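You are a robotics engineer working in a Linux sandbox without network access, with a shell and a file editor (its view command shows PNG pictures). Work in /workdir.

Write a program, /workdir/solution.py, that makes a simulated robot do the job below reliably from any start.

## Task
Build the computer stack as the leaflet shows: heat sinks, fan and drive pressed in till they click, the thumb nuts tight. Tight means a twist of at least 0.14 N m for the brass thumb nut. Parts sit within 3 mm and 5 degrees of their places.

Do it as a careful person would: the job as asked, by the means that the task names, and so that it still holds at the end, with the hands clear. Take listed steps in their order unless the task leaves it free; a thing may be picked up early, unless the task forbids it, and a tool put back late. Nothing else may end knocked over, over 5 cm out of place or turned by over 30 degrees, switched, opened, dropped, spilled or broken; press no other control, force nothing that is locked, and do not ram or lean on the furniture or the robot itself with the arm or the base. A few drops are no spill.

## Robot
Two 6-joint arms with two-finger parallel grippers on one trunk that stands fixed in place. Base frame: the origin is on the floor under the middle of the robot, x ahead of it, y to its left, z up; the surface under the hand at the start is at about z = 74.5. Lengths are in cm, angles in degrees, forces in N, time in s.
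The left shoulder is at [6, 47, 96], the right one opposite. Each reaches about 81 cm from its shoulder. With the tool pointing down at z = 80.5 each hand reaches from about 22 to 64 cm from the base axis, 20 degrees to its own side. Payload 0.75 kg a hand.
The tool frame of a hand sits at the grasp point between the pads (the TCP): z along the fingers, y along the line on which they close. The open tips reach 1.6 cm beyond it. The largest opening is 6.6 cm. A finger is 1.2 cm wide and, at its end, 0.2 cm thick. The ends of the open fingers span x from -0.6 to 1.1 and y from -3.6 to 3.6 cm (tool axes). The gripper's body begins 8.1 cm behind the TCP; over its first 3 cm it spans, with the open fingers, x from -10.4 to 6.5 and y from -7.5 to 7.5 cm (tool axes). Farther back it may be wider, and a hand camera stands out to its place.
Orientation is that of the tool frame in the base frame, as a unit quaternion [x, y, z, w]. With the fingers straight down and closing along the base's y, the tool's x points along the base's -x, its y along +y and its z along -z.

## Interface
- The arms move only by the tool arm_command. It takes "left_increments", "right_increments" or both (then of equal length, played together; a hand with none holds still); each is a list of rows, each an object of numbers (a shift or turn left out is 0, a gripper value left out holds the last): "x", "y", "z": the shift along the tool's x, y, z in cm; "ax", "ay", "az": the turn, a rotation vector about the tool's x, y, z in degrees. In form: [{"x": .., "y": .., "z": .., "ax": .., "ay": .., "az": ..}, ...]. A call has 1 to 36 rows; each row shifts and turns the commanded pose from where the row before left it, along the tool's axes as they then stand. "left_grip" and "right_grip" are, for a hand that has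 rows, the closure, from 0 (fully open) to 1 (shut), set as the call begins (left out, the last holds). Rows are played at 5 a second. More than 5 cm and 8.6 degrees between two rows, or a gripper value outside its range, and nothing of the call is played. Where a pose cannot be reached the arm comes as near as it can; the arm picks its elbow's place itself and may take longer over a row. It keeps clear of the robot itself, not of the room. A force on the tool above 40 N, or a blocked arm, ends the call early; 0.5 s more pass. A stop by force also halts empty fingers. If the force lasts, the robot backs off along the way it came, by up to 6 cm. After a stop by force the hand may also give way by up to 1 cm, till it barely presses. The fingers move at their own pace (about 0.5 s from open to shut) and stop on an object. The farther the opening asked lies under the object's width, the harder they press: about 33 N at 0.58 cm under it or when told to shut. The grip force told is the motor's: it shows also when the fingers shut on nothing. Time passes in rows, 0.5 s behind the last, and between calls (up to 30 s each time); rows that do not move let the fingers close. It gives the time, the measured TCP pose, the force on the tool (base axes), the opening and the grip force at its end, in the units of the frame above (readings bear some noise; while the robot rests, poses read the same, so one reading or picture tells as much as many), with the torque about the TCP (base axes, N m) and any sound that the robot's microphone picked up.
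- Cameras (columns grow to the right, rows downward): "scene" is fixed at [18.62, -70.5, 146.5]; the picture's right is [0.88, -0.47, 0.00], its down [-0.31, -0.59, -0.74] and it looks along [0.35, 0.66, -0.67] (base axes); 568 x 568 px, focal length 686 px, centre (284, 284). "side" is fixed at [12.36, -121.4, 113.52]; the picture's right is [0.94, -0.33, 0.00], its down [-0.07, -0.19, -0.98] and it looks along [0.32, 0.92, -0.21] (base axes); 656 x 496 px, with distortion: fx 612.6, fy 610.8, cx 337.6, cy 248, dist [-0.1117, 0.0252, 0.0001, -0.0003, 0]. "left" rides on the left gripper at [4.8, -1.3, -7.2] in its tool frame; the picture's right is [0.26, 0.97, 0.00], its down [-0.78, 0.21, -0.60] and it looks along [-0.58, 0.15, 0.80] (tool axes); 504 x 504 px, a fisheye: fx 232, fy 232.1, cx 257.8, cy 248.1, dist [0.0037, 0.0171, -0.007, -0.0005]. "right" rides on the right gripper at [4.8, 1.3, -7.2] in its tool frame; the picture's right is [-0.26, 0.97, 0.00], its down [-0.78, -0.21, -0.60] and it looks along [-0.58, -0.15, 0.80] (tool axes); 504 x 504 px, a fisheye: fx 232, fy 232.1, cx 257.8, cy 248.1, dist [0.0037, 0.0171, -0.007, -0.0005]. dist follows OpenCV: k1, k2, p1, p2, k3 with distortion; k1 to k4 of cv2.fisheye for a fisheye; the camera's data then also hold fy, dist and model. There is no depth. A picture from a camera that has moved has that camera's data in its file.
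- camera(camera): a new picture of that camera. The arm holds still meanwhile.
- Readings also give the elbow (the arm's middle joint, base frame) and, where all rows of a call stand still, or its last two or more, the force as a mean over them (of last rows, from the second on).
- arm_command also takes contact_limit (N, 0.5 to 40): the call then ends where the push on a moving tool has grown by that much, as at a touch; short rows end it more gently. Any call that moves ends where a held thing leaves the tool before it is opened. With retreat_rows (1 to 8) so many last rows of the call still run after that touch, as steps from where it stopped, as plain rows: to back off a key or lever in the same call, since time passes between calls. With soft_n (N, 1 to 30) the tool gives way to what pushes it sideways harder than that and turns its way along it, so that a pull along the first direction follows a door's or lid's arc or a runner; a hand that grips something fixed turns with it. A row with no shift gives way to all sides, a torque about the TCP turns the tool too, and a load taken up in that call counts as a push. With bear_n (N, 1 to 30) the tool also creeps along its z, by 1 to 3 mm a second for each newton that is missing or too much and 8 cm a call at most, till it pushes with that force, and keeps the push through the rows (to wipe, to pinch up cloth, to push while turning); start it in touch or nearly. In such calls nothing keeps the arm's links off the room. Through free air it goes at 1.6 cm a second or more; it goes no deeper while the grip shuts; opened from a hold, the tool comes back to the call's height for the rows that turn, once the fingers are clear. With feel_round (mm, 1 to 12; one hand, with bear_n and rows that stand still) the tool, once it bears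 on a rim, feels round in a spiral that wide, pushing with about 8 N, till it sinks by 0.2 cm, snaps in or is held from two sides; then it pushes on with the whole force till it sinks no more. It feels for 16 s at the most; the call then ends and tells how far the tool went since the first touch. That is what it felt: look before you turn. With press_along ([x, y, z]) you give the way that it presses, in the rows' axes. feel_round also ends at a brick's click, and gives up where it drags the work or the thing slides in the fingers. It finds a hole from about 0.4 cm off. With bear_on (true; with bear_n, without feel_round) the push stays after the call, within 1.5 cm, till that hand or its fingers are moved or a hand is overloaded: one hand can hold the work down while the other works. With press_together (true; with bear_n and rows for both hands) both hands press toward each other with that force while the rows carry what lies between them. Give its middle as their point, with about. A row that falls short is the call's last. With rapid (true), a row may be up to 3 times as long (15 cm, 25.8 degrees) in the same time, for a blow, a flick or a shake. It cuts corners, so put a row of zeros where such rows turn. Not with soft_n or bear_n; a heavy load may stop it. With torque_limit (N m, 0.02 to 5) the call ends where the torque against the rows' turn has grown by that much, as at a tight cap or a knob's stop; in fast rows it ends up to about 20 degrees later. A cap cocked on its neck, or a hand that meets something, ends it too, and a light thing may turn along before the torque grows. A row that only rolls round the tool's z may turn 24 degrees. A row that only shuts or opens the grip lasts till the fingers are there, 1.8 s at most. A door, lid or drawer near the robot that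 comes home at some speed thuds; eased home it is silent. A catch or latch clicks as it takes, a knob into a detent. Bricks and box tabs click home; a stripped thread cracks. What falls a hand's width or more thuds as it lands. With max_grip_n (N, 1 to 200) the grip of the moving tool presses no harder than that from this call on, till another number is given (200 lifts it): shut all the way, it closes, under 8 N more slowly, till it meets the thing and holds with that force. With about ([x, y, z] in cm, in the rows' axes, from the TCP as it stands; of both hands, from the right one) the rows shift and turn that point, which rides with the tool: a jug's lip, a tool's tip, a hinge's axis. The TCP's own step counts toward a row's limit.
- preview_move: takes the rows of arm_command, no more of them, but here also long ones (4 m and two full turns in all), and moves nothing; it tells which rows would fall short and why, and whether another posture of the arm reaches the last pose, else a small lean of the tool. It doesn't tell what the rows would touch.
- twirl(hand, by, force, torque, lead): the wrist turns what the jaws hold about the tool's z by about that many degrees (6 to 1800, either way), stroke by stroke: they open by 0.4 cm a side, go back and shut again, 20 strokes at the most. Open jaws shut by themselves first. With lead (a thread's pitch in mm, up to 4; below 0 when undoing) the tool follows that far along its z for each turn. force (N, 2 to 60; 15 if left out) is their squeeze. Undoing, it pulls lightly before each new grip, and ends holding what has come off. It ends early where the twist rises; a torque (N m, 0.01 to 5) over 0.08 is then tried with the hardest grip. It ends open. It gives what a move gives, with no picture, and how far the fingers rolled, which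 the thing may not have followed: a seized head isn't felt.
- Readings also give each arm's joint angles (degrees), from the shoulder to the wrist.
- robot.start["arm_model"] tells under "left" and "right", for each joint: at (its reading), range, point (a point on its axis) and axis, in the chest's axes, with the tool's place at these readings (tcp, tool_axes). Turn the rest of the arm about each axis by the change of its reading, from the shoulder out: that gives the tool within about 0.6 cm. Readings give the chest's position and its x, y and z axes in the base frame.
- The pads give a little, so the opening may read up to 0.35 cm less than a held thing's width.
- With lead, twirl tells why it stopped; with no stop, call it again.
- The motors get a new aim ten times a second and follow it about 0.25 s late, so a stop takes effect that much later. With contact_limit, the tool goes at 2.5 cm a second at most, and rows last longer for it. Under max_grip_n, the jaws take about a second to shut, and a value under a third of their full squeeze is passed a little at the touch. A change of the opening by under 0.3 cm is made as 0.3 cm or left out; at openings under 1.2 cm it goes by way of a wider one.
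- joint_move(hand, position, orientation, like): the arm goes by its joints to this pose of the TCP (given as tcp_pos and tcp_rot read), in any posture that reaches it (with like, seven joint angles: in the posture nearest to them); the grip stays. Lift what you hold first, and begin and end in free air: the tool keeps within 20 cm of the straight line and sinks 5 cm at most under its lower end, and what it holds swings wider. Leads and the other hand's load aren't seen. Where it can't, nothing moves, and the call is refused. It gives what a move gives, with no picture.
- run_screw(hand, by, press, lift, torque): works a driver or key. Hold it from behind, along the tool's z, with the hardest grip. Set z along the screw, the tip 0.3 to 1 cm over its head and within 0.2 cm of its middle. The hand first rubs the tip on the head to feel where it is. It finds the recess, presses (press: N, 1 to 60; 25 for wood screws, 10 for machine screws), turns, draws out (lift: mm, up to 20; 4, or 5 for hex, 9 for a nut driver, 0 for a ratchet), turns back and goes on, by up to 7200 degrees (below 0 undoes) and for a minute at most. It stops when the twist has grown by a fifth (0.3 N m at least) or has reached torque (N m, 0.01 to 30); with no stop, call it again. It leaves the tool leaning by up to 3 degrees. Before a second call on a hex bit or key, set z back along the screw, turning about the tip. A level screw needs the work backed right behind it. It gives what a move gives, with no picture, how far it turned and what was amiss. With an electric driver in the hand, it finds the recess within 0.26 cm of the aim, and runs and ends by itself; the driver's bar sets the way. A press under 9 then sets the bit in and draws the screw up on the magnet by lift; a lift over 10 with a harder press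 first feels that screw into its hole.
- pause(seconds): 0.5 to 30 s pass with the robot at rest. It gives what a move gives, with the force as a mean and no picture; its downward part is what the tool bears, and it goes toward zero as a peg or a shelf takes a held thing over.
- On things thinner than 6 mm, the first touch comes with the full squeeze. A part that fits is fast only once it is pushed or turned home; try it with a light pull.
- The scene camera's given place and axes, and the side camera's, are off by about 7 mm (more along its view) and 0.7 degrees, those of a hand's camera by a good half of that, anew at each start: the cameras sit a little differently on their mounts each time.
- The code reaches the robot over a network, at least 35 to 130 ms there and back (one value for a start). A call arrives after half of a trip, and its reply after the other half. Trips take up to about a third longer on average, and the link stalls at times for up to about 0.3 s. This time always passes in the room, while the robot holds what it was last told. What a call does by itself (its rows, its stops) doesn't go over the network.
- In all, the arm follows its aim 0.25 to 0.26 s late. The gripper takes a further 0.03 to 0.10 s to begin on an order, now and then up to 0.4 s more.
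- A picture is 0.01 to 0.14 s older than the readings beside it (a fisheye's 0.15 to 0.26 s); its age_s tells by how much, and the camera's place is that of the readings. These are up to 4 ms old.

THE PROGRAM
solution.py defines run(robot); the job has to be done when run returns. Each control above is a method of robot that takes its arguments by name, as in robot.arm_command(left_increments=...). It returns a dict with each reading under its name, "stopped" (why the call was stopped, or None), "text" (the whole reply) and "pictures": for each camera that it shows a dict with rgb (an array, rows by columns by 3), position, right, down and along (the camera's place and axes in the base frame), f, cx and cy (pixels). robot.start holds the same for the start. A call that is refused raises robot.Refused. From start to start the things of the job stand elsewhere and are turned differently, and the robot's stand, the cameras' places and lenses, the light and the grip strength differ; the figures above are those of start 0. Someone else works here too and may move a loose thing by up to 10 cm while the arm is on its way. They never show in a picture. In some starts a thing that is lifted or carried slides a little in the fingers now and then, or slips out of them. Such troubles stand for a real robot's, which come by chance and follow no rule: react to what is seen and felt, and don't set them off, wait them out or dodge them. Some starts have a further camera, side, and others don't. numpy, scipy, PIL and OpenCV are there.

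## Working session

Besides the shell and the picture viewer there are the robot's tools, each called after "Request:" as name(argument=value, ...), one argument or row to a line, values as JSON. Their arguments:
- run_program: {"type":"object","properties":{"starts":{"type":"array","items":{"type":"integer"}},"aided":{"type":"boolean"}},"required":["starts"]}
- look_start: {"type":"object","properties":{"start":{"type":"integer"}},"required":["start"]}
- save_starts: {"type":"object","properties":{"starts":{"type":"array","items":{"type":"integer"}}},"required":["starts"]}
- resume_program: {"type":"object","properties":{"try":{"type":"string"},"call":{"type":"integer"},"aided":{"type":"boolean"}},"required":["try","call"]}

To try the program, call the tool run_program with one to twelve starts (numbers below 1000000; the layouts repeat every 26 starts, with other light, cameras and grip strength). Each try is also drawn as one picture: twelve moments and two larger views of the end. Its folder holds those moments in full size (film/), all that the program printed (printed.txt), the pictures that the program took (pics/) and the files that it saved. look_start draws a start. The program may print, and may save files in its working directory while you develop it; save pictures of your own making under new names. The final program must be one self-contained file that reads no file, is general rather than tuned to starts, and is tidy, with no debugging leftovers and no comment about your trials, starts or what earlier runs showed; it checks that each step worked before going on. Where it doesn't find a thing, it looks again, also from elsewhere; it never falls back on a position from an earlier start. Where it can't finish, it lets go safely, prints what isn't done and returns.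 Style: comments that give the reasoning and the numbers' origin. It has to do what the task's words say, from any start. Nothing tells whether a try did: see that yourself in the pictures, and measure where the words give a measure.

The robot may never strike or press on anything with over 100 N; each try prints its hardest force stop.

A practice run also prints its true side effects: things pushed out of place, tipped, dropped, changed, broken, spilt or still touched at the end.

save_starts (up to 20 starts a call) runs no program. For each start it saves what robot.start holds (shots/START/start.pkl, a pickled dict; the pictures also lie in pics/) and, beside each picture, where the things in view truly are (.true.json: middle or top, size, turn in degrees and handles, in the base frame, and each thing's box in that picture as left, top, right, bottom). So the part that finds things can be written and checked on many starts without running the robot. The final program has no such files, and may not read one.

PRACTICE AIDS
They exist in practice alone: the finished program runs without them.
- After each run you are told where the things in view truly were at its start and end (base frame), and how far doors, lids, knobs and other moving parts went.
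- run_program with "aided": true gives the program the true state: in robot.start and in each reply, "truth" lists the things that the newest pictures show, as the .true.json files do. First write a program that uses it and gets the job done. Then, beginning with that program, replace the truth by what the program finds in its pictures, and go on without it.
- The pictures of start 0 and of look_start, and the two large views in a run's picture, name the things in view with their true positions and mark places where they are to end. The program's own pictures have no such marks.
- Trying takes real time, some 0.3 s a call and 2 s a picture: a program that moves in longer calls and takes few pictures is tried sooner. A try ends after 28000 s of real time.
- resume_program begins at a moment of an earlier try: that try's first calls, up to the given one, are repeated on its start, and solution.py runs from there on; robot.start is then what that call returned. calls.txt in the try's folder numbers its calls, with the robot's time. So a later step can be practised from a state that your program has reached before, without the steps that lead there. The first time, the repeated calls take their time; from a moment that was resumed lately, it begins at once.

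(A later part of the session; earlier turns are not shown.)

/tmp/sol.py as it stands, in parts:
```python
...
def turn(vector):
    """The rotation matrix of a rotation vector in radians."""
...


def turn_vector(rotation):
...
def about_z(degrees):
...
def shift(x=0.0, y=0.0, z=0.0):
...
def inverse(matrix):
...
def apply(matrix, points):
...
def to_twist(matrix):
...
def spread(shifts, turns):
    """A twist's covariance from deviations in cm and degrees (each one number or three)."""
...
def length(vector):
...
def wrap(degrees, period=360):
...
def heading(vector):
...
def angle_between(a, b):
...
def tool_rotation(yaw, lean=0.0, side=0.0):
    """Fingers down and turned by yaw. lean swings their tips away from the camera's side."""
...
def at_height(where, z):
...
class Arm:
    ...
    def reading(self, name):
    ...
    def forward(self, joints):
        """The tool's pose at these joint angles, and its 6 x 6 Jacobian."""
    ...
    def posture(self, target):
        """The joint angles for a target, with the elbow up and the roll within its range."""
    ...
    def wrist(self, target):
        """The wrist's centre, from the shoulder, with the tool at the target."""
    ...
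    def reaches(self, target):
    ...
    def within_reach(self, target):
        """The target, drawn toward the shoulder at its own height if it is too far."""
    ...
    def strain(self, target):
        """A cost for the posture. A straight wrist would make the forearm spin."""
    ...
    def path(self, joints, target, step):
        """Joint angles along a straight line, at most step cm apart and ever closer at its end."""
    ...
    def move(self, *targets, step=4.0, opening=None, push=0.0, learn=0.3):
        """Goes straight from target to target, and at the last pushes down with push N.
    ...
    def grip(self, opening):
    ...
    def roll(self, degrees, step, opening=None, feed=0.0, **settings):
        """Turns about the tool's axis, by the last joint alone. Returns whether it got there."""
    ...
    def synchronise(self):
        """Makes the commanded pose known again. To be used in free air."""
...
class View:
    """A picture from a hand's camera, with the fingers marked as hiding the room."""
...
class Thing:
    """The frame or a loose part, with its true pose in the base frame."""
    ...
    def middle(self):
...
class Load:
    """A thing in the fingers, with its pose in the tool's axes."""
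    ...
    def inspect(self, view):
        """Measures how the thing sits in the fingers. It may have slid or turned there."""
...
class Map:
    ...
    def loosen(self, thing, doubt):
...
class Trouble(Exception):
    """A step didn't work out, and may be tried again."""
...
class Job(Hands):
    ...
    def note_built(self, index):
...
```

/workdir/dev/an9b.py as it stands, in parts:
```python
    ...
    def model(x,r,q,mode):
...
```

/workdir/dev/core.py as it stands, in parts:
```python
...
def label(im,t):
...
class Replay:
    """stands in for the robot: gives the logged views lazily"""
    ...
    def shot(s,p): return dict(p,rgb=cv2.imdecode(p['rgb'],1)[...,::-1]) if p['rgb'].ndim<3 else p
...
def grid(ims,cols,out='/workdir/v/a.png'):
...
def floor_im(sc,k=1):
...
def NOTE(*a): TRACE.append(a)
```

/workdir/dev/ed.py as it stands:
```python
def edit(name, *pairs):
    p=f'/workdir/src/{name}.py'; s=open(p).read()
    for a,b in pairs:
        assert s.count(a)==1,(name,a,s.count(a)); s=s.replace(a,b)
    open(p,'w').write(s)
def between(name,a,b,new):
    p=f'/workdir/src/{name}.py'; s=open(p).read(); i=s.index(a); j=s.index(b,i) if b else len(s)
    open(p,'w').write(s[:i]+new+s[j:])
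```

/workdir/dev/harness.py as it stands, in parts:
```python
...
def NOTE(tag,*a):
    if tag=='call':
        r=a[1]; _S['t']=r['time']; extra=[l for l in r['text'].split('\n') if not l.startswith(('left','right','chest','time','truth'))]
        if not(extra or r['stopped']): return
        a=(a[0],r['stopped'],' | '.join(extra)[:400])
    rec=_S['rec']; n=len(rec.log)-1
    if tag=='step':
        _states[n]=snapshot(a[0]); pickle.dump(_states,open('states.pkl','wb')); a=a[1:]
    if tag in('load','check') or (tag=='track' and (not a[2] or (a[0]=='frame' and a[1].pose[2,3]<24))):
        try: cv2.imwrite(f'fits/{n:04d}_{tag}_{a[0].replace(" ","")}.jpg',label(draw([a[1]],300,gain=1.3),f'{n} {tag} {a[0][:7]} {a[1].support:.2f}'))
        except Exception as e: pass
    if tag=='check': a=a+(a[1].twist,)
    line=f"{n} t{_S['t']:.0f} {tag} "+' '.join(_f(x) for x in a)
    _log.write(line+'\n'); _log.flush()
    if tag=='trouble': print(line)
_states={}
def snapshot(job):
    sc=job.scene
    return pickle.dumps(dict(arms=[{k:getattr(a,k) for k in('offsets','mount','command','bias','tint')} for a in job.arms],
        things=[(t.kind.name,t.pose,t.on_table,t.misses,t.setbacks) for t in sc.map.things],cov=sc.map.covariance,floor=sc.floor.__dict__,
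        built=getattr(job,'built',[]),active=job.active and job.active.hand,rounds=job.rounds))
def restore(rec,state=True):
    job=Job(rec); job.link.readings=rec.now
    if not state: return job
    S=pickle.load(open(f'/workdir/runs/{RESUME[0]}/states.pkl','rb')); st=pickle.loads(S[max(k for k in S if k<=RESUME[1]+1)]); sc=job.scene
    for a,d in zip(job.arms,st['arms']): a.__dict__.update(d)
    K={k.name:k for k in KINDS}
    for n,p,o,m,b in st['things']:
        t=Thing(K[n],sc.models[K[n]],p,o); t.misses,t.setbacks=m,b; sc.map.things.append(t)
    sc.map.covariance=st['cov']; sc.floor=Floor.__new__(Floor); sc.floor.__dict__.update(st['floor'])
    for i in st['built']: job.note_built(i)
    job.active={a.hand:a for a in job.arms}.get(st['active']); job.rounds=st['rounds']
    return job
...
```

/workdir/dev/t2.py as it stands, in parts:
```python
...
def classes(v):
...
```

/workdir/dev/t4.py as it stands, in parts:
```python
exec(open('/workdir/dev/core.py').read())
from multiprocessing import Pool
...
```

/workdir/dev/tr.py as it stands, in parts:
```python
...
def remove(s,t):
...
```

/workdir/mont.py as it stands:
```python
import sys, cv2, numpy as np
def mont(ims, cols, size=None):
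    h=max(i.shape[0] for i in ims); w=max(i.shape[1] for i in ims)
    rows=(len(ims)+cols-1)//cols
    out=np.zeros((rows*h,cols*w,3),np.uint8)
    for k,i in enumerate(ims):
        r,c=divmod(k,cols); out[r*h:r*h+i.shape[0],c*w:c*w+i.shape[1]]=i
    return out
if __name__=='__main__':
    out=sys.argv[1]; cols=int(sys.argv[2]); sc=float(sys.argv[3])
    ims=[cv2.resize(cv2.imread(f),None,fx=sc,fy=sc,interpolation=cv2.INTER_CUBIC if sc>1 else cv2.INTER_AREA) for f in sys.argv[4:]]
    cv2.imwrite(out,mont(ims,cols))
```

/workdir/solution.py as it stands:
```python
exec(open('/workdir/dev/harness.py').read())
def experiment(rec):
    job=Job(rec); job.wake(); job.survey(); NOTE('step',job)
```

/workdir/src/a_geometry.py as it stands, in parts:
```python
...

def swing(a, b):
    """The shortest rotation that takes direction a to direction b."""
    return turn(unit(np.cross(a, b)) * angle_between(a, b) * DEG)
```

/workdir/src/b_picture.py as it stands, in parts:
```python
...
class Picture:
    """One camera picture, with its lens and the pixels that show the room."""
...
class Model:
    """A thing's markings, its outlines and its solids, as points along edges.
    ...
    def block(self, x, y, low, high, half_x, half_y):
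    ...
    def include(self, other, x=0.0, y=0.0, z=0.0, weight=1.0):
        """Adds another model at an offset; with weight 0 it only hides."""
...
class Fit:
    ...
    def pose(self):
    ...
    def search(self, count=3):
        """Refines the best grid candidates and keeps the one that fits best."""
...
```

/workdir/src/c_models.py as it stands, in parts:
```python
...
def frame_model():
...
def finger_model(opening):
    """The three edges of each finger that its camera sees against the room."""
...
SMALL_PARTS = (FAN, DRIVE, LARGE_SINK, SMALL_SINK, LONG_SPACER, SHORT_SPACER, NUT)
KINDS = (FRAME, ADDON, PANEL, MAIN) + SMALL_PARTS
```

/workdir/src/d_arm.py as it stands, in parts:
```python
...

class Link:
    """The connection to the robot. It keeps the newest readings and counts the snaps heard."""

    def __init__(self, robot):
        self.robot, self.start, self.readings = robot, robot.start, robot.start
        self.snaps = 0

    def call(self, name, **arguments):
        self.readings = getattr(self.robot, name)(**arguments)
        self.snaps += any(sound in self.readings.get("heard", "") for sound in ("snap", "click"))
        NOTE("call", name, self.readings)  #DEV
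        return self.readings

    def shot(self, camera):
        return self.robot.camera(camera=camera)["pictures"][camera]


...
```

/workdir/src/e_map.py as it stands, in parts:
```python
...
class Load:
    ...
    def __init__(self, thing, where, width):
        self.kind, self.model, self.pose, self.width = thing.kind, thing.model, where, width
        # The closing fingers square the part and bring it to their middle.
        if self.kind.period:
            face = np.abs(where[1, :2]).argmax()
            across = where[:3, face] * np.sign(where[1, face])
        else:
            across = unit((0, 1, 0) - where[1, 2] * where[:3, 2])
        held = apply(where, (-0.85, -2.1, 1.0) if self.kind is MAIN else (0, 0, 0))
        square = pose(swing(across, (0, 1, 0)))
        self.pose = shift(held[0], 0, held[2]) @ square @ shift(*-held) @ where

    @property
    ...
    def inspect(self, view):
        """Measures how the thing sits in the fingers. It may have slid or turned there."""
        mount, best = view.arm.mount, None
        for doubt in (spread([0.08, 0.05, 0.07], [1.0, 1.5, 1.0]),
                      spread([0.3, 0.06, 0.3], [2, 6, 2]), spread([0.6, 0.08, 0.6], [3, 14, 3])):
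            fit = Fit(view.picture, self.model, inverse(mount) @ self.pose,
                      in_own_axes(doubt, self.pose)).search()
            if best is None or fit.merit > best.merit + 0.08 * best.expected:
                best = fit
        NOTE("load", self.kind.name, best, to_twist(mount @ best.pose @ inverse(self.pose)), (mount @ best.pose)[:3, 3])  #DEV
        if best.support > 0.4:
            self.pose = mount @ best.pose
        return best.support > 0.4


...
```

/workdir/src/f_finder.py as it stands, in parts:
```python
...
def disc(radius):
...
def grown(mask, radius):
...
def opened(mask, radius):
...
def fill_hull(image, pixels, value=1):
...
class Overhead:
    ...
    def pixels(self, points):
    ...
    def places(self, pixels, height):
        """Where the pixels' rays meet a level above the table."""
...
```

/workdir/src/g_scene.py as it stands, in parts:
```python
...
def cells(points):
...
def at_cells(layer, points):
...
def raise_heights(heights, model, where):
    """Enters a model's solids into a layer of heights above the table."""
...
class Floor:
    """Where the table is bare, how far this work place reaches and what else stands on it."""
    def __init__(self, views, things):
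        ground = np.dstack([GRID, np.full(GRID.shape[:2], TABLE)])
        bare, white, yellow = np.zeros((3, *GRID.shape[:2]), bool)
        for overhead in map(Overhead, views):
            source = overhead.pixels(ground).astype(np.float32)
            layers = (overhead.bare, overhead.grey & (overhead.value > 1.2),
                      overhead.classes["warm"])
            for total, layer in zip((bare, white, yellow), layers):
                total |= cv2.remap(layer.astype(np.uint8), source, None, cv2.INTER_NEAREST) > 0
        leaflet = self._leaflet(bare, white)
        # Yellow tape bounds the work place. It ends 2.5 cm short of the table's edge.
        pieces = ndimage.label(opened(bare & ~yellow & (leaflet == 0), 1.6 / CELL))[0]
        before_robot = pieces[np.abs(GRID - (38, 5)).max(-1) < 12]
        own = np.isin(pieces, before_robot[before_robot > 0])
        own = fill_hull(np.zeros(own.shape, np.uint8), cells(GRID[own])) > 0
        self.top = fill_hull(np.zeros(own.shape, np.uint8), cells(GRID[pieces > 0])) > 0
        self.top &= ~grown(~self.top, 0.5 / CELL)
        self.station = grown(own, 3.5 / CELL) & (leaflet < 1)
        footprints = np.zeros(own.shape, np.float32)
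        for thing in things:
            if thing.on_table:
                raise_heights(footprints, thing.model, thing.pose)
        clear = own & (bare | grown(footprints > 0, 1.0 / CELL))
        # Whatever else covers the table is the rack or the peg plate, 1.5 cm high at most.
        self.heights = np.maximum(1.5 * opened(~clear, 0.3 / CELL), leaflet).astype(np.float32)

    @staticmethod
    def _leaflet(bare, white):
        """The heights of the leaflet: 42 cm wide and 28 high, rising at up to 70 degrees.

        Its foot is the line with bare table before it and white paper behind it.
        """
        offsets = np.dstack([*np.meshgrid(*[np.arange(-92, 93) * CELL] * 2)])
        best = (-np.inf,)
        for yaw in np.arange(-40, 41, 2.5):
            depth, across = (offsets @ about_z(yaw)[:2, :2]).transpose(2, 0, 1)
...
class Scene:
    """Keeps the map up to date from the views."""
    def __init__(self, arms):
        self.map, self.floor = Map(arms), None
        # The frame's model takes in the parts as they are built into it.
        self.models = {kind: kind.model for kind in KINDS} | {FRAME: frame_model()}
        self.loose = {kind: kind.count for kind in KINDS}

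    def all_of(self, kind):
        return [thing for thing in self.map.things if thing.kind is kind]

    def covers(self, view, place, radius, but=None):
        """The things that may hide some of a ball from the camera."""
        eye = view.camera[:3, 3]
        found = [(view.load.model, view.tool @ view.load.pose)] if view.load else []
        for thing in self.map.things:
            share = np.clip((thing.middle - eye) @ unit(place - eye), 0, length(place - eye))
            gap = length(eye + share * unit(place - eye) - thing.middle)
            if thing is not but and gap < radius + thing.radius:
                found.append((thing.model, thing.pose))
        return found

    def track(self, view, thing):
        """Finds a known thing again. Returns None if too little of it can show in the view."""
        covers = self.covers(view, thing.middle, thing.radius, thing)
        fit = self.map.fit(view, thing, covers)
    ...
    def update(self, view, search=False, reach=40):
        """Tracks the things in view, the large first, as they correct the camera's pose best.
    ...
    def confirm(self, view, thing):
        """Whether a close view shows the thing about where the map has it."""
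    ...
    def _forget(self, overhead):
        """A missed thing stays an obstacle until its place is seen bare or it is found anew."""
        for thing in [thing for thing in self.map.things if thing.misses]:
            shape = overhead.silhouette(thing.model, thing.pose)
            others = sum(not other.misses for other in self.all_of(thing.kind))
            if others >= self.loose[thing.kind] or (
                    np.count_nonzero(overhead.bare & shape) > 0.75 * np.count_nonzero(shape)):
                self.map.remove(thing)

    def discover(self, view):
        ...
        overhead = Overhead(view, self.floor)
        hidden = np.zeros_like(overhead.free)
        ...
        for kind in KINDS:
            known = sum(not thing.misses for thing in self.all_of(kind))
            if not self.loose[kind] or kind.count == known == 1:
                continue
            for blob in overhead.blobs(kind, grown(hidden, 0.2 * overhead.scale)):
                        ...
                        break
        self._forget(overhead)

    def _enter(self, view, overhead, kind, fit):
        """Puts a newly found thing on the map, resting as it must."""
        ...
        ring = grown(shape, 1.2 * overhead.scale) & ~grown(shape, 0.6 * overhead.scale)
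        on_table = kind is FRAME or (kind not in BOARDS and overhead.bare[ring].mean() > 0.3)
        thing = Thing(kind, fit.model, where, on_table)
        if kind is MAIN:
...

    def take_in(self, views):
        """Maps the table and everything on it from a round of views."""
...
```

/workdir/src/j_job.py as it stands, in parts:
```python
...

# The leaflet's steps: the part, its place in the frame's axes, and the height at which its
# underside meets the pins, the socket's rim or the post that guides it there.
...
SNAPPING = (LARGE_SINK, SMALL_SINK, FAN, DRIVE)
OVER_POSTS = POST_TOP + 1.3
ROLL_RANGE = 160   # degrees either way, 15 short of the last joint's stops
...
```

```bash
cd /workdir; cp -r src /tmp/src_019; cat > /tmp/e.py <<'E'
exec(open('/workdir/dev/ed.py').read())
# ---- models: the steps and the finished stack
edit('c_models',
("KINDS = (FRAME, ADDON, PANEL, MAIN) + SMALL_PARTS\n","""KINDS = (FRAME, ADDON, PANEL, MAIN) + SMALL_PARTS
SNAPPING = (LARGE_SINK, SMALL_SINK, FAN, DRIVE)

# The leaflet's steps: the part, its place in the frame's axes, and the height at which its
# underside meets the pins, the socket's rim or the post that guides it there.
ON_MAIN, ON_ADDON = MAIN_LEVEL + BOARD, ADDON_LEVEL + BOARD
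STEPS = ([(MAIN, (0, 0, MAIN_LEVEL), MAIN_LEVEL + 0.5),
          (LARGE_SINK, (-1.0, 1.0, ON_MAIN + 0.1), ON_MAIN + 0.5),
          (SMALL_SINK, (3.2, 0.2, ON_MAIN + 0.1), ON_MAIN + 0.5)]
         + [(LONG_SPACER, (x, y, PLATE_TOP), POST_TOP) for x, y in POSTS]
         + [(ADDON, (0, 0, ADDON_LEVEL), POST_TOP),
            (FAN, (-2.3, 0, ON_ADDON), ON_ADDON + 0.4),
            (DRIVE, (2.7, 0, ON_ADDON), ON_ADDON + 0.4)]
         + [(SHORT_SPACER, (x, y, ON_ADDON), POST_TOP) for x, y in POSTS]
         + [(PANEL, (0, 0, PANEL_LEVEL), POST_TOP)]
         + [(NUT, (x, y, PANEL_LEVEL + 0.3), POST_TOP) for x, y in POSTS])
"""))
between('j_job',"# The leaflet's steps","OVER_POSTS =","")
# ---- map
edit('e_map',
("        self.pose = shift(held[0], 0, held[2]) @ square @ shift(*-held) @ where\n",
 "        self.pose = shift(held[0], 0, held[2]) @ square @ shift(*-held) @ where\n"
 "        if self.kind in SPACERS and self.pose[2, 2] > 0:\n"
 "            # Either end of a tube may be its top.\n"
 "            self.pose = self.pose @ pose(np.diag([1, -1, -1]), self.kind.size[2] * UP)\n"),
("        if best.support > 0.4:\n            self.pose = mount @ best.pose\n        return best.support > 0.4\n",
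 "        if best.support > 0.33:\n            self.pose = mount @ best.pose\n        return best.support > 0.33\n"))
# ---- scene
edit('g_scene',
("        clear = own & (bare | grown(footprints > 0, 1.0 / CELL))\n        # Whatever else covers the table is the rack or the peg plate, 1.5 cm high at most.\n        self.heights = np.maximum(1.5 * opened(~clear, 0.3 / CELL), leaflet).astype(np.float32)\n",
 "        clear = own & (bare | grown(footprints > 0, 1.0 / CELL))\n        # Whatever else covers the table is the rack or the peg plate, 1.5 cm high at most.\n        self.heights = np.maximum(1.5 * opened(~clear, 0.3 / CELL), leaflet).astype(np.float32)\n"
 "        self.own = own\n\n"
 "    def clear(self, overhead):\n"
 '        """Frees the table that has come to light from under a thing."""\n'
 "        bare = self._on_grid(overhead, overhead.bare)\n"
 "        self.heights[bare & self.own & (self.heights == 1.5)] = 0\n\n"
 "    @staticmethod\n"
 "    def _on_grid(overhead, layer):\n"
 "        source = overhead.pixels(np.dstack([GRID, np.full(GRID.shape[:2], TABLE)]))\n"
 "        return cv2.remap(layer.astype(np.uint8), source.astype(np.float32), None,\n"
 "                         cv2.INTER_NEAREST) > 0\n"),
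("        ground = np.dstack([GRID, np.full(GRID.shape[:2], TABLE)])\n",""),
('''            source = overhead.pixels(ground).astype(np.float32)
            layers = (overhead.bare, overhead.grey & (overhead.value > 1.2),
                      overhead.classes["warm"])
            for total, layer in zip((bare, white, yellow), layers):
                total |= cv2.remap(layer.astype(np.uint8), source, None, cv2.INTER_NEAREST) > 0
''','''            bare |= self._on_grid(overhead, overhead.bare)
            white |= self._on_grid(overhead, overhead.grey & (overhead.value > 1.2))
            yellow |= self._on_grid(overhead, overhead.classes["warm"])
'''),
("        self._forget(overhead)\n","        self._forget(overhead)\n        self.floor.clear(overhead)\n"),
("        on_table = kind is FRAME or (kind not in BOARDS and overhead.bare[ring].mean() > 0.3)\n",
 "        on_table = kind is FRAME or (kind not in BOARDS and overhead.bare[ring].mean() > 0.3)\n"),
("            if thing.on_table:\n","            if thing.on_table or thing.middle[2] < TABLE + 1.25:\n"))
E
python3 /tmp/e.py
cat > src/h_plan.py <<'E'
# ---------------------------------------------------------------------------
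# Planning: grasps, free places and ways that touch nothing
# ---------------------------------------------------------------------------

# The left arm builds, because the boards wait on its side. With the fingers straight down
# it can work, and hover over the posts, up to this distance from its shoulder.
UPRIGHT_REACH = 57.0

# How high above a part's underside the fingers' ends take it. They stay above the sockets'
# rims (0.5 and 0.4 cm) and reach 0.5 cm below the long boards.
GRIP_HEIGHT = {MAIN: 0.95, ADDON: -0.5, PANEL: -0.45, FAN: 0.62, DRIVE: 0.62, LARGE_SINK: 0.85,
               SMALL_SINK: 0.75, LONG_SPACER: 1.9, SHORT_SPACER: 1.2, NUT: 0.5}
PLAY = 1.2   # how much wider than a thing the fingers open round it
NOWHERE = np.zeros(GRID.shape[:2], bool)


def hand_points(opening):
    """Points on the fingers and on the gripper's body, in the tool's axes."""
    depth, along, across = np.meshgrid([0, 0.3, 0.6, 1, 1.5, 2, 2.6, 3.3, 4, 4.8, 5.6, 6.5],
                                       np.linspace(0, 1, 8), np.linspace(0, 1, 4))
    finger = np.stack([-0.12 - 0.365 * depth + along * (0.97 + 0.565 * depth),
                       opening / 2 + 0.1 * depth + across * (0.24 + 0.33 * depth),
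                       TIP - depth], -1).reshape(-1, 3)
    body = np.stack(np.meshgrid(np.linspace(-10.4, 6.5, 12), np.linspace(-7.5, 7.5, 11),
                                [-8.1, -12, -16]), -1).reshape(-1, 3)
    outside = (body[:, 2] > -9) | (np.abs(body[:, 0] + 1.95) > 8)
    return np.vstack([finger, finger * (1, -1, 1), body[outside]])


def load_points(load):
    """Points on a held thing, in the tool's axes."""
    if load is None:
        return np.zeros((0, 3))
    shares = np.stack(np.meshgrid(*[np.linspace(-0.5, 0.5, 9)] * 2, [0, 1]), -1).reshape(-1, 3)
    return apply(load.pose, shares * load.kind.size)


def footprint(thing):
    return raise_heights(np.zeros(NOWHERE.shape, np.float32), thing.model, thing.pose) > 0


def distances(mask):
    """For each cell, the distance to the nearest one of a mask."""
    return cv2.distanceTransform((~mask).astype(np.uint8), cv2.DIST_L2, 5) * CELL


class Obstacles:
    """The height of everything on the table, widened by a near, a fair and a good margin."""

    MARGINS, COSTS = (0.25, 0.5, 1.25), (40, 4, 1.5)

    def __init__(self, scene, but=(), also=()):
        self.heights = scene.floor.heights.copy()
        for thing in but:
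            if not thing.on_table:
                # What a thing rests on, the rack or the peg plate, isn't in the way of its grasp.
                self.heights[(distances(footprint(thing)) < 2.5) & (self.heights < 2)] = 0
        for thing in [*scene.map.things, *also]:
            if thing not in but:
                raise_heights(self.heights, thing.model, thing.pose)
        self.layers = np.dstack([cv2.dilate(self.heights, disc(margin / CELL))
                                 for margin in self.MARGINS])

    def cost(self, tool, points):
        points = apply(tool, points)
        depths = (at_cells(self.layers, points) + TABLE - points[:, 2:]).max(0)
        return np.clip(depths / 0.3 + 0.3, 0, 1) @ self.COSTS

    def safe_height(self, tool, points):
        """The TCP's height at which the points pass 1 cm over everything."""
        points = apply(tool, points)
        return tool[2, 3] + 1.0 + (at_cells(self.layers, points)[:, 2] + TABLE - points[:, 2]).max()

    def spots(self, kind, builder, keep_out):
        """Free places for a part, 1.5 cm apart, with a cost for crowded and for far ones."""
        room = np.minimum(distances(self.heights > 0), distances(keep_out) + 1.5)
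        room = room[::6, ::6].ravel() - length(kind.size[:2]) / 2
        spots = GRID[::6, ::6].reshape(-1, 2)
        reach = np.linalg.norm(spots - builder.shoulder[:2], axis=1)
        costs = 1.5 * np.maximum(3.5 - room, 0) + np.where(reach < UPRIGHT_REACH - 1, 0, reach / 3)
        usable = (room > (0.6 if kind in BOARDS else 1.2)) & (reach > 28) & (reach < 66)
        return spots[usable], costs[usable]


class Option:
    """A pose for an arm's tool, the width between its fingers there, and its cost."""

    def __init__(self, arm, tool, width, cost):
        self.arm, self.tool, self.width, self.cost = arm, tool, width, cost

    @property
    def opening(self):
        return min(self.width + PLAY, FULL_OPENING)


def best_option(options, obstacles, limit=30):
    """The cheapest option, with the costs of its clearance and its posture; or None.

    Those two costs together must stay under the limit.
    """
    best = None
    for option in sorted(options, key=lambda option: option.cost):
        allowed = min(limit, best.cost - option.cost) if best else limit
        if allowed <= 0:
            break
        if option.arm.reaches(option.tool):
            more = obstacles.cost(option.tool, hand_points(option.opening))
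            if more < allowed:
                more += option.arm.strain(option.tool)
            if more < allowed:
                option.cost += more
                best = option
    return best


def pinch(stance, yaw, lean=0.0, side=0.0):
    """The tool's pose with the middle between the fingers' ends at a stance's origin."""
    rotation = tool_rotation(yaw, lean, side)
    # A leaning pad meets an upright side a little behind its end.
    return stance @ pose(rotation, -rotation @ (PAD_X, 0, TIP) + (
        about_z(yaw) @ (0.3 * np.sin(lean * DEG), 0, 0)))


def board_grasps(thing, builder):
    stance = thing.pose @ shift(z=GRIP_HEIGHT[thing.kind])
    if thing.kind is MAIN:
        # The board lies too flat for its edges, so it is taken by its middle port.
        for yaw, lean, side in product((0, 180), range(-32, 33, 8), range(-20, 21, 5)):
            tool = pinch(stance @ shift(-0.85, -2.1), yaw, lean, side)
            yield Option(builder, tool, 1.6, (abs(lean) + 3 * abs(side)) / 8
                         + angle_between(tool[:3, 2], -UP) / 20)
    else:
        for yaw, lean, side in product((0, 180), range(-16, 17, 4), (0, -2.5, 2.5, -5, 5)):
            yield Option(builder, pinch(stance, yaw, lean, side), thing.kind.size[1],
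                         (abs(lean) + 3 * abs(side)) / 4)


def part_grasps(thing, arms, spots, spot_costs):
    """Upright grasps of the building arm are the cheapest; all others go by way of a spot."""
    kind = thing.kind
    if thing.lying:
        # Taken with the camera's side up and set down with it low, a tube comes to stand.
        stance = pose(about_z(heading(thing.pose[:3, 2])), thing.middle - 0.15 * UP)
        for arm, yaw, lean in product(arms, (0, 180), (-35, -30, 55, 60)):
            yield Option(arm, pinch(stance, yaw, lean), kind.size[0], 8 + (lean > 0) + lean / 100)
        return
    for arm, lean in product(arms, (0, -10, *range(8, 50, 6))):
        # The part is set down with the lean with which it was taken, which adds to the reach.
        near = np.linalg.norm(spots - arm.shoulder[:2], axis=1) < (
            ARM_LENGTH - 2 + HAND_LENGTH * np.sin(abs(lean) * DEG))
        detour = 6 + abs(lean) / 10 + spot_costs[near].min(initial=40)
        height = max(GRIP_HEIGHT[kind], 0.25 + 0.5 * np.sin(abs(lean) * DEG))
        for yaw in range(0, 360, 15):
            askew = abs(wrap(yaw, 90)) if kind.period else 0
            width = np.abs(about_z(yaw)[:2, 1]) @ kind.size[:2] if kind.period else kind.size[0]
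            tool = pinch(thing.pose @ shift(z=height), yaw, lean)
            if arm is arms[0] and lean == askew == 0:
                # The wrist is to spin a nut, so that is taken near the wrist's axis.
                yield Option(arm, tool @ shift((PAD_X - 0.08) * (kind is NUT)), width, 0)
            elif askew < (20 if kind is DRIVE else 40):
                yield Option(arm, tool, width, detour + askew / 4)


def best_grasp(scene, thing, keep_out=NOWHERE, but=(), also=()):
    """The best way to take a thing, or None. Other things may be thought away, or added."""
    arms, obstacles = scene.map.arms, Obstacles(scene, (thing, *but), also)
    if thing.kind in BOARDS:
        return best_option(board_grasps(thing, arms[0]), obstacles)
    spots = obstacles.spots(thing.kind, arms[0], keep_out)
    return best_option(part_grasps(thing, arms, *spots), obstacles)


def best_resting_place(scene, arm, keep_out):
    """The best way to set the held thing upright on free table, or None."""
    load, obstacles, here = arm.load, Obstacles(scene), arm.tool[:2, 3]
    turned = [pose(about_z(yaw)) @ inverse(load.pose) for yaw in range(0, 360, 30)]
    return best_option(
        (Option(arm, shift(*spot, TABLE) @ tool, arm.opening, cost + length(spot - here) / 15)
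         for spot, cost in zip(*obstacles.spots(load.kind, scene.map.arms[0], keep_out))
         for tool in turned), obstacles)


def seats(arm, frame, place):
    """The tool's poses that put the held part at its place, one for each turn that fits."""
    load = arm.load
    for yaw in range(0, 360, load.kind.period or 15):
        tool = frame.pose @ pose(about_z(yaw), place) @ inverse(load.pose)
        # The camera should hang over the frame's middle, from where it sees most of it.
        aside = angle_between(tool[:3, 0] * (1, 1, 0), (frame.middle - tool[:3, 3]) * (1, 1, 0))
        option = Option(arm, tool, arm.opening - 0.3, aside / 60 * (load.kind not in BOARDS))
        option.seat = pose(about_z(yaw), place)
        yield option


def presses(arm, frame, top):
    """The tool's poses with the shut fingers' ends on a point of the frame."""
    for yaw in range(0, 360, 15):
        option = Option(arm, pinch(frame.pose @ shift(*top), yaw), -PLAY, 0)
        option.cost = angle_between(option.tool[:3, 0], arm.tool[:3, 0]) / 60
        yield option


def out_of_reach(where, builder):
    """How far the farthest post of a frame at this pose lies beyond the upright reach."""
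    posts = apply(where, [(x, y, 0) for x, y in POSTS])
    return np.linalg.norm(posts[:, :2] - builder.shoulder[:2], axis=1).max() - UPRIGHT_REACH


def finished_stack(where):
    """The room that the stack will take at this pose, with 0.5 cm to spare."""
    stack = Thing(FRAME, Model(), where, True)
    stack.model.block(0, 0, 0, PLATE_TOP, 8.0, 4.7)
    stack.model.block(0, 0, 0, PANEL_LEVEL + 1.5, 7.1, 3.6)
    return stack


def lane(grasp):
    """The table over which the hand, in this grasp, is lower than the finished stack."""
    points = apply(grasp.tool, hand_points(grasp.opening))
    low = points[points[:, 2] < TABLE + PANEL_LEVEL + 2]
    return fill_hull(np.zeros(NOWHERE.shape, np.uint8), cells(low)) > 0


def pulled(where, post, way):
    """The frame's pose after a post has been pulled some way.

    Friction acts some 7 cm from the frame's middle, so it swings in behind the post.
    """
    for step in np.tile(way / 5, (5, 1)):
        lever = where[:3, :3] @ (*post, 0)
        spin = turn(np.cross(lever, step) / (7.0 ** 2 + lever @ lever))
        where = pose(spin @ where[:3, :3], where[:3, 3] + lever + step - spin @ lever)
    return where


def in_lanes(where, gaps):
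    """Whether the stack would stand in a lane. gaps holds the cells' distances from them."""
    outline = [(x, y, 0) for x in np.linspace(-7.1, 7.1, 9) for y in (-3.6, 0, 3.6)]
    return at_cells(gaps, apply(where, outline)).min() < 1.5


class Pull:
    """A straight pull on one post, until the frame is within reach and out of the lanes."""

    PLATE = np.array([(-7.5, -4.2, 0), (7.5, -4.2, 0), (7.5, 4.2, 0), (-7.5, 4.2, 0)])

    def __init__(self, frame, post, grasp, direction, gaps):
        self.grasp, self.end, self.way = grasp, frame.pose, np.zeros(3)
        self.swept, self.parts, self.cost = np.zeros(NOWHERE.shape, np.uint8), [], np.inf
        for gone in range(1, 27):
            self.end, self.way = pulled(self.end, post, direction), direction * gone
            # The farther it goes, the less sure its turn is.
            margin = np.sign(self.PLATE) * min(0.25 * gone, 1.2)
            fill_hull(self.swept, cells(apply(self.end, self.PLATE + margin)))
            if out_of_reach(self.end, grasp.arm) < -0.8 and not in_lanes(self.end, gaps):
                self.cost = grasp.cost + gone / 2
                break
        self.swept = self.swept > 0


def plan_pull(scene, frame, gaps):
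    """The best pull, with the parts that lie in its way; or None."""
    builder, pulls = scene.map.arms[0], []
    others = [(thing, footprint(thing)) for thing in scene.map.things if thing is not frame]
    fixed = (scene.floor.heights > 0) & ~grown(footprint(frame), 0.5 / CELL)
    for post in POSTS:
        rest = Thing(FRAME, Model(), frame.pose)
        rest.model.solids = frame.model.solids[(frame.model.solids[:, :2] != post).any(1)
                                               | (frame.model.solids[:, 3] < POST_TOP - 0.5)]
        obstacles = Obstacles(scene, [frame], [rest])
        # The post is taken as low as the parts on it allow, so that the frame doesn't tip.
        level = at_cells(obstacles.heights, apply(frame.pose, (*post, 0))) + 1.0
        stance = frame.pose @ shift(*post, level)
        grasp = best_option([Option(builder, pinch(stance, yaw, lean), 0.55, lean / 8)
                             for yaw in range(0, 360, 15) for lean in range(0, 36, 5)], obstacles)
        inward = heading(builder.shoulder - frame.middle)
        for swerve in range(-100, 101, 10) if grasp and level < POST_TOP - 0.3 else ():
            pull = Pull(frame, post, grasp, about_z(inward + swerve)[:, 0], gaps)
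            pull.parts = [thing for thing, cover in others if (cover & pull.swept).any()]
            pull.cost += 10 * np.count_nonzero(fixed & pull.swept) * CELL ** 2 + sum(
                {MAIN: 15, ADDON: 500, PANEL: 500}.get(thing.kind, 6) for thing in pull.parts)
            pulls.append(pull)
    return min((pull for pull in pulls if pull.cost < np.inf), key=lambda pull: pull.cost,
               default=None)
E
```

```text
(no output)
```

```bash
cd /workdir; grep -h " closed " runs/013_start21/notes.txt | head -n 12 | cut -c1-40 | tr '\n' ';'; cat > /tmp/e.py <<'E'
exec(open('/workdir/dev/ed.py').read())
edit('g_scene',
("if thing.on_table or thing.middle[2] < TABLE + 1.25:","if thing.on_table or (thing.kind is MAIN and thing.middle[2] < TABLE + 1.25):"),
('''        # The frame's model takes in the parts as they are built into it.
        self.models = {kind: kind.model for kind in KINDS} | {FRAME: frame_model()}
        self.loose = {kind: kind.count for kind in KINDS}

    def all_of(self, kind):
        return [thing for thing in self.map.things if thing.kind is kind]
''','''        self.models = {kind: kind.model for kind in KINDS}
        self.set_built(0)

    def set_built(self, count):
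        """Takes the parts of so many steps into the frame's model."""
        self.built, self.models[FRAME] = count, frame_model()
        self.loose = {kind: kind.count for kind in KINDS}
        for kind, place, _ in STEPS[:count]:
            self.models[FRAME].include(kind.model, *place)
            self.loose[kind] -= 1
        for frame in self.all_of(FRAME):
            frame.model = self.models[FRAME]

    def all_of(self, *kinds):
        return [thing for thing in self.map.things if thing.kind in kinds]

    def lacks(self, kind):
        """Whether a loose thing of this kind isn't on the map."""
        return sum(not thing.misses for thing in self.all_of(kind)) < self.loose[kind]
'''),
('''            others = sum(not other.misses for other in self.all_of(thing.kind))
            if others >= self.loose[thing.kind] or (
''','''            if not self.lacks(thing.kind) or (
'''),
('''            known = sum(not thing.misses for thing in self.all_of(kind))
            if not self.loose[kind] or kind.count == known == 1:
''','''            if not self.loose[kind] or (kind.count == 1 and not self.lacks(kind)):
'''))
edit('d_arm',
('''        self.readings = getattr(self.robot, name)(**arguments)
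''','''        try:
            self.readings = getattr(self.robot, name)(**arguments)
        except self.robot.Refused as refusal:
            raise Trouble(f"the robot refused: {refusal}") from refusal
'''),
('''class Link:''','''class Trouble(Exception):
    """A step didn't work out, and may be tried again."""


class Link:'''),
('''        self.snaps += any(sound in self.readings.get("heard", "") for sound in ("snap", "click"))
''','''        self.snaps += any(sound in self.readings.get("heard", "") for sound in ("snap", "click"))
'''))
E
python3 /tmp/e.py
cat > src/i_hands.py <<'E'
# ---------------------------------------------------------------------------
# Looking, taking and setting down
# ---------------------------------------------------------------------------

# Places of the TCP from which the cameras see all of the work place past the fingers:
# x, y and the lean. At 21.5 cm over the table a picture covers 28 x 55 cm.
LOOKOUTS = {
    "left": [(35, 10, 0), (35, 37, 0), (45, 34, 0), (55, 36, 10), (55, 12, 16), (44, 10, 0)],
    "right": [(35, -8, 0), (35, -26, 0), (45, -22, 0), (55, -25, 14), (53, -8, 18)]}
LOOKOUT_HEIGHT = 96.0
PARKING = {"left": (24, 44, 100), "right": (24, -38, 100)}


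class Hands:
    """The two arms, working one at a time in the scene."""

    def __init__(self, robot):
        self.link = Link(robot)
        self.arms = [Arm(self.link, hand) for hand in ("left", "right")]
        self.builder, self.active = self.arms[0], None
        self.scene = Scene(self.arms)
        self.rounds = 0
        self.hints = {}   # for a kind, the place round which a missing one should be sought

    def wake(self):
        """Finds where each camera sits by its own fingers, against the bare table."""
        for arm in self.arms:
            arm.synchronise()
            self.park(arm)
        for arm in self.arms[::-1]:
            self.take_turn(arm)
            for x, y, lean in LOOKOUTS[arm.hand]:
                self.travel(arm, pose(tool_rotation(0, lean), (x, y, LOOKOUT_HEIGHT)))
                fit = Fit(Picture(self.link.shot(arm.hand)), finger_model(arm.opening),
                          inverse(arm.mount), spread(0.45, 0.3)).search()
                NOTE("track", "fingers", fit, True)  #DEV
                if fit.support > 0.6:
                    arm.mount = inverse(fit.pose)
                    break

    def park(self, arm):
        self.travel(arm, pose(DOWN, PARKING[arm.hand]))

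    def take_turn(self, arm):
        if self.active not in (arm, None):
            self.park(self.active)
        self.active = arm

    def look(self, arm):
        return View(arm, self.link.shot(arm.hand))

    def look_at(self, place, yaw=0, height=13):
        """A view of a place from above, with the hand turned by yaw from its usual way."""
        arm = self.builder
        if length((place - arm.shoulder)[:2]) > UPRIGHT_REACH + 6:
            arm = min(self.arms, key=lambda arm: length(place - arm.shoulder))
        yaw += heading(place - arm.shoulder)
        self.take_turn(arm)
        self.travel(arm, pose(tool_rotation(yaw), (*place[:2], TABLE + height)
                              + about_z(yaw) @ (2, 0, 0)), FULL_OPENING)
        return self.look(arm)

    def survey(self):
        """Looks over the whole work place, each time from slightly different places."""
        aside = about_z(137 * self.rounds) @ (3.0 * (self.rounds > 0), 0, 0)
        self.rounds += 1
        views = []
        for arm in sorted(self.arms, key=lambda arm: arm is not self.active):
            self.take_turn(arm)
            for x, y, lean in LOOKOUTS[arm.hand]:
                place = np.minimum((x, y, LOOKOUT_HEIGHT) + aside, (55, 99, 99))
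                self.travel(arm, pose(tool_rotation(0, lean), place), FULL_OPENING)
                views.append(self.look(arm))
        self.scene.take_in(views)

    def follow_hints(self):
        """Searches round the places where things have gone missing. The hands must be empty."""
        while self.hints:
            kind, place = self.hints.popitem()
            for yaw in (0, 110, -110):
                if self.scene.lacks(kind):
                    self.scene.update(self.look_at(place, yaw, height=17), search=True)

    def find(self, kind):
        """A loose thing of this kind, the one that is taken most easily."""
        def effort(thing):
            grasp = best_grasp(self.scene, thing) if kind.count > 1 else None
            return 10 * (thing.misses + thing.setbacks) + (grasp.cost if grasp else 100)

        self.follow_hints()
        for _ in range(3):
            things = [thing for thing in self.scene.all_of(kind) if thing.misses < 2]
            if things:
                return min(things, key=effort)
            self.survey()
        raise Trouble(f"no {kind.name} can be seen")

    def travel(self, arm, target, opening=None):
        """Goes up as far as needed, across and down. A load is carried low."""
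        start = arm.tool
        if self.scene.floor is None:
            height = LOOKOUT_HEIGHT - 1
        else:
            obstacles = Obstacles(self.scene)
            points = np.vstack([hand_points(arm.opening), hand_points(opening or arm.opening),
                                load_points(arm.load)])
            # A spacer that someone has moved, or a frame gone missing, may stand anywhere.
            unseen = (FRAME if self.scene.lacks(FRAME) else LONG_SPACER).size[2] + 0.5
            tools = [start] + [arm.forward(joints)[0] for _, joints
                               in arm.path(arm.joints, arm.within_reach(target), 1.5)]
            height = max(max(obstacles.safe_height(tool, points),
                             TABLE + unseen - (points @ tool[2, :3]).min()) for tool in tools)
        stops = [at_height(where, height) for where in (start, target)
                 if where[2, 3] < height - 0.2]
        if opening and opening > arm.opening + 0.3 and start[2, 3] < height - 0.2:
            self.go(arm, stops.pop(0))
        self.go(arm, *stops, target, opening=opening)

    def go(self, arm, *targets, **how):
        """A move that must neither be stopped nor lose the load."""
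        done = arm.move(*targets, **how)
        if arm.load and arm.opening < arm.load.width - 0.5:
            kind, arm.load = arm.load.kind, None
            self.hints[kind] = arm.tool[:3, 3]
            self.recover(arm)
            raise Trouble(f"the {kind.name} slipped out of the fingers")
        if not done:
            self.recover(arm)
            raise Trouble("the arm was stopped")

    def recover(self, arm):
        """Rises straight up after a stop."""
        arm.move(shift(z=max(87 - arm.tool[2, 3], 1)) @ arm.tool, step=2.0, learn=0)
        arm.synchronise()

    def settle(self, arm, target, tolerance):
        """Comes down to a target in free air until the tool stands closely over it."""
        corners = np.vstack([(PAD_X, 0, TIP), load_points(arm.load)])
        for tries, above in enumerate((0.3, 0, 0, 0, 0)):
            self.go(arm, shift(z=above) @ target, step=1.0, learn=0.6)
            misses = apply(arm.tool, corners) - apply(target, corners)
            if not above and np.linalg.norm(misses[:, :2], axis=1).max() < tolerance:
                break
        NOTE("settle", tries, np.linalg.norm(misses[:, :2], axis=1).max(), misses[0])  #DEV

    def plan_grasp(self, thing, keep_out):
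        """The best grasp. Where there is none, a neighbour that is in the way is moved first."""
        scene = self.scene
        grasp = best_grasp(scene, thing, keep_out)
        if grasp:
            return grasp
        thing.setbacks += 1
        for other in sorted(scene.all_of(MAIN, *SMALL_PARTS),
                            key=lambda other: length(other.middle - thing.middle))[:5]:
            freed = other is not thing and best_grasp(scene, thing, but=[other])
            if freed and best_grasp(scene, other):
                self.relay(other, keep_out | lane(freed))
                raise Trouble(f"the {other.kind.name} was in the way")
        raise Trouble(f"the {thing.kind.name} can't be reached")

    def approach(self, thing, keep_out):
        """Hovers over a thing and looks at it closely. Returns the grasp."""
        grasp = self.plan_grasp(thing, keep_out)
        for _ in range(3):
            arm, planned = grasp.arm, grasp.tool
            self.take_turn(arm)
            hover = Obstacles(self.scene).safe_height(planned, hand_points(FULL_OPENING))
            self.travel(arm, at_height(planned, max(hover, planned[2, 3] + 3)), FULL_OPENING)
            if not self.scene.confirm(self.look(arm), thing):
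                self.hints[thing.kind] = thing.middle
                raise Trouble(f"the {thing.kind.name} isn't where it was")
            # The same grasp is kept if it is nearly as good, as it was just measured in it.
            grasp = best_grasp(self.scene, thing, keep_out, near=planned) or self.plan_grasp(
                thing, keep_out)
            if grasp.arm is arm and turn_between(planned, grasp.tool) < 20:
                return grasp
        raise Trouble(f"no grasp of the {thing.kind.name} holds good on a closer look")

    def pick(self, thing, keep_out=NOWHERE):
        """Takes a thing and lifts it clear. Returns the arm that holds it."""
        grasp, kind = self.approach(thing, keep_out), thing.kind
        arm, up = grasp.arm, thing.pose[:3, 2] if kind is MAIN else UP
        NOTE("grasp", arm.hand, kind.name, thing.middle, grasp.cost, angle_between(grasp.tool[:3, 2], -UP))  #DEV
        if kind in (ADDON, PANEL):
            self.settle(arm, shift(z=0.4 + BOARD - GRIP_HEIGHT[kind]) @ grasp.tool, 0.1)
        else:
            top = 1.0 if thing.lying else kind.size[2] - GRIP_HEIGHT[kind]
            over = shift(*up * (top + 0.4)) @ grasp.tool
            self.go(arm, at_height(over, arm.tool[2, 3]), opening=grasp.opening, learn=0.6)
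            self.go(arm, over, step=1.5, learn=0.6)
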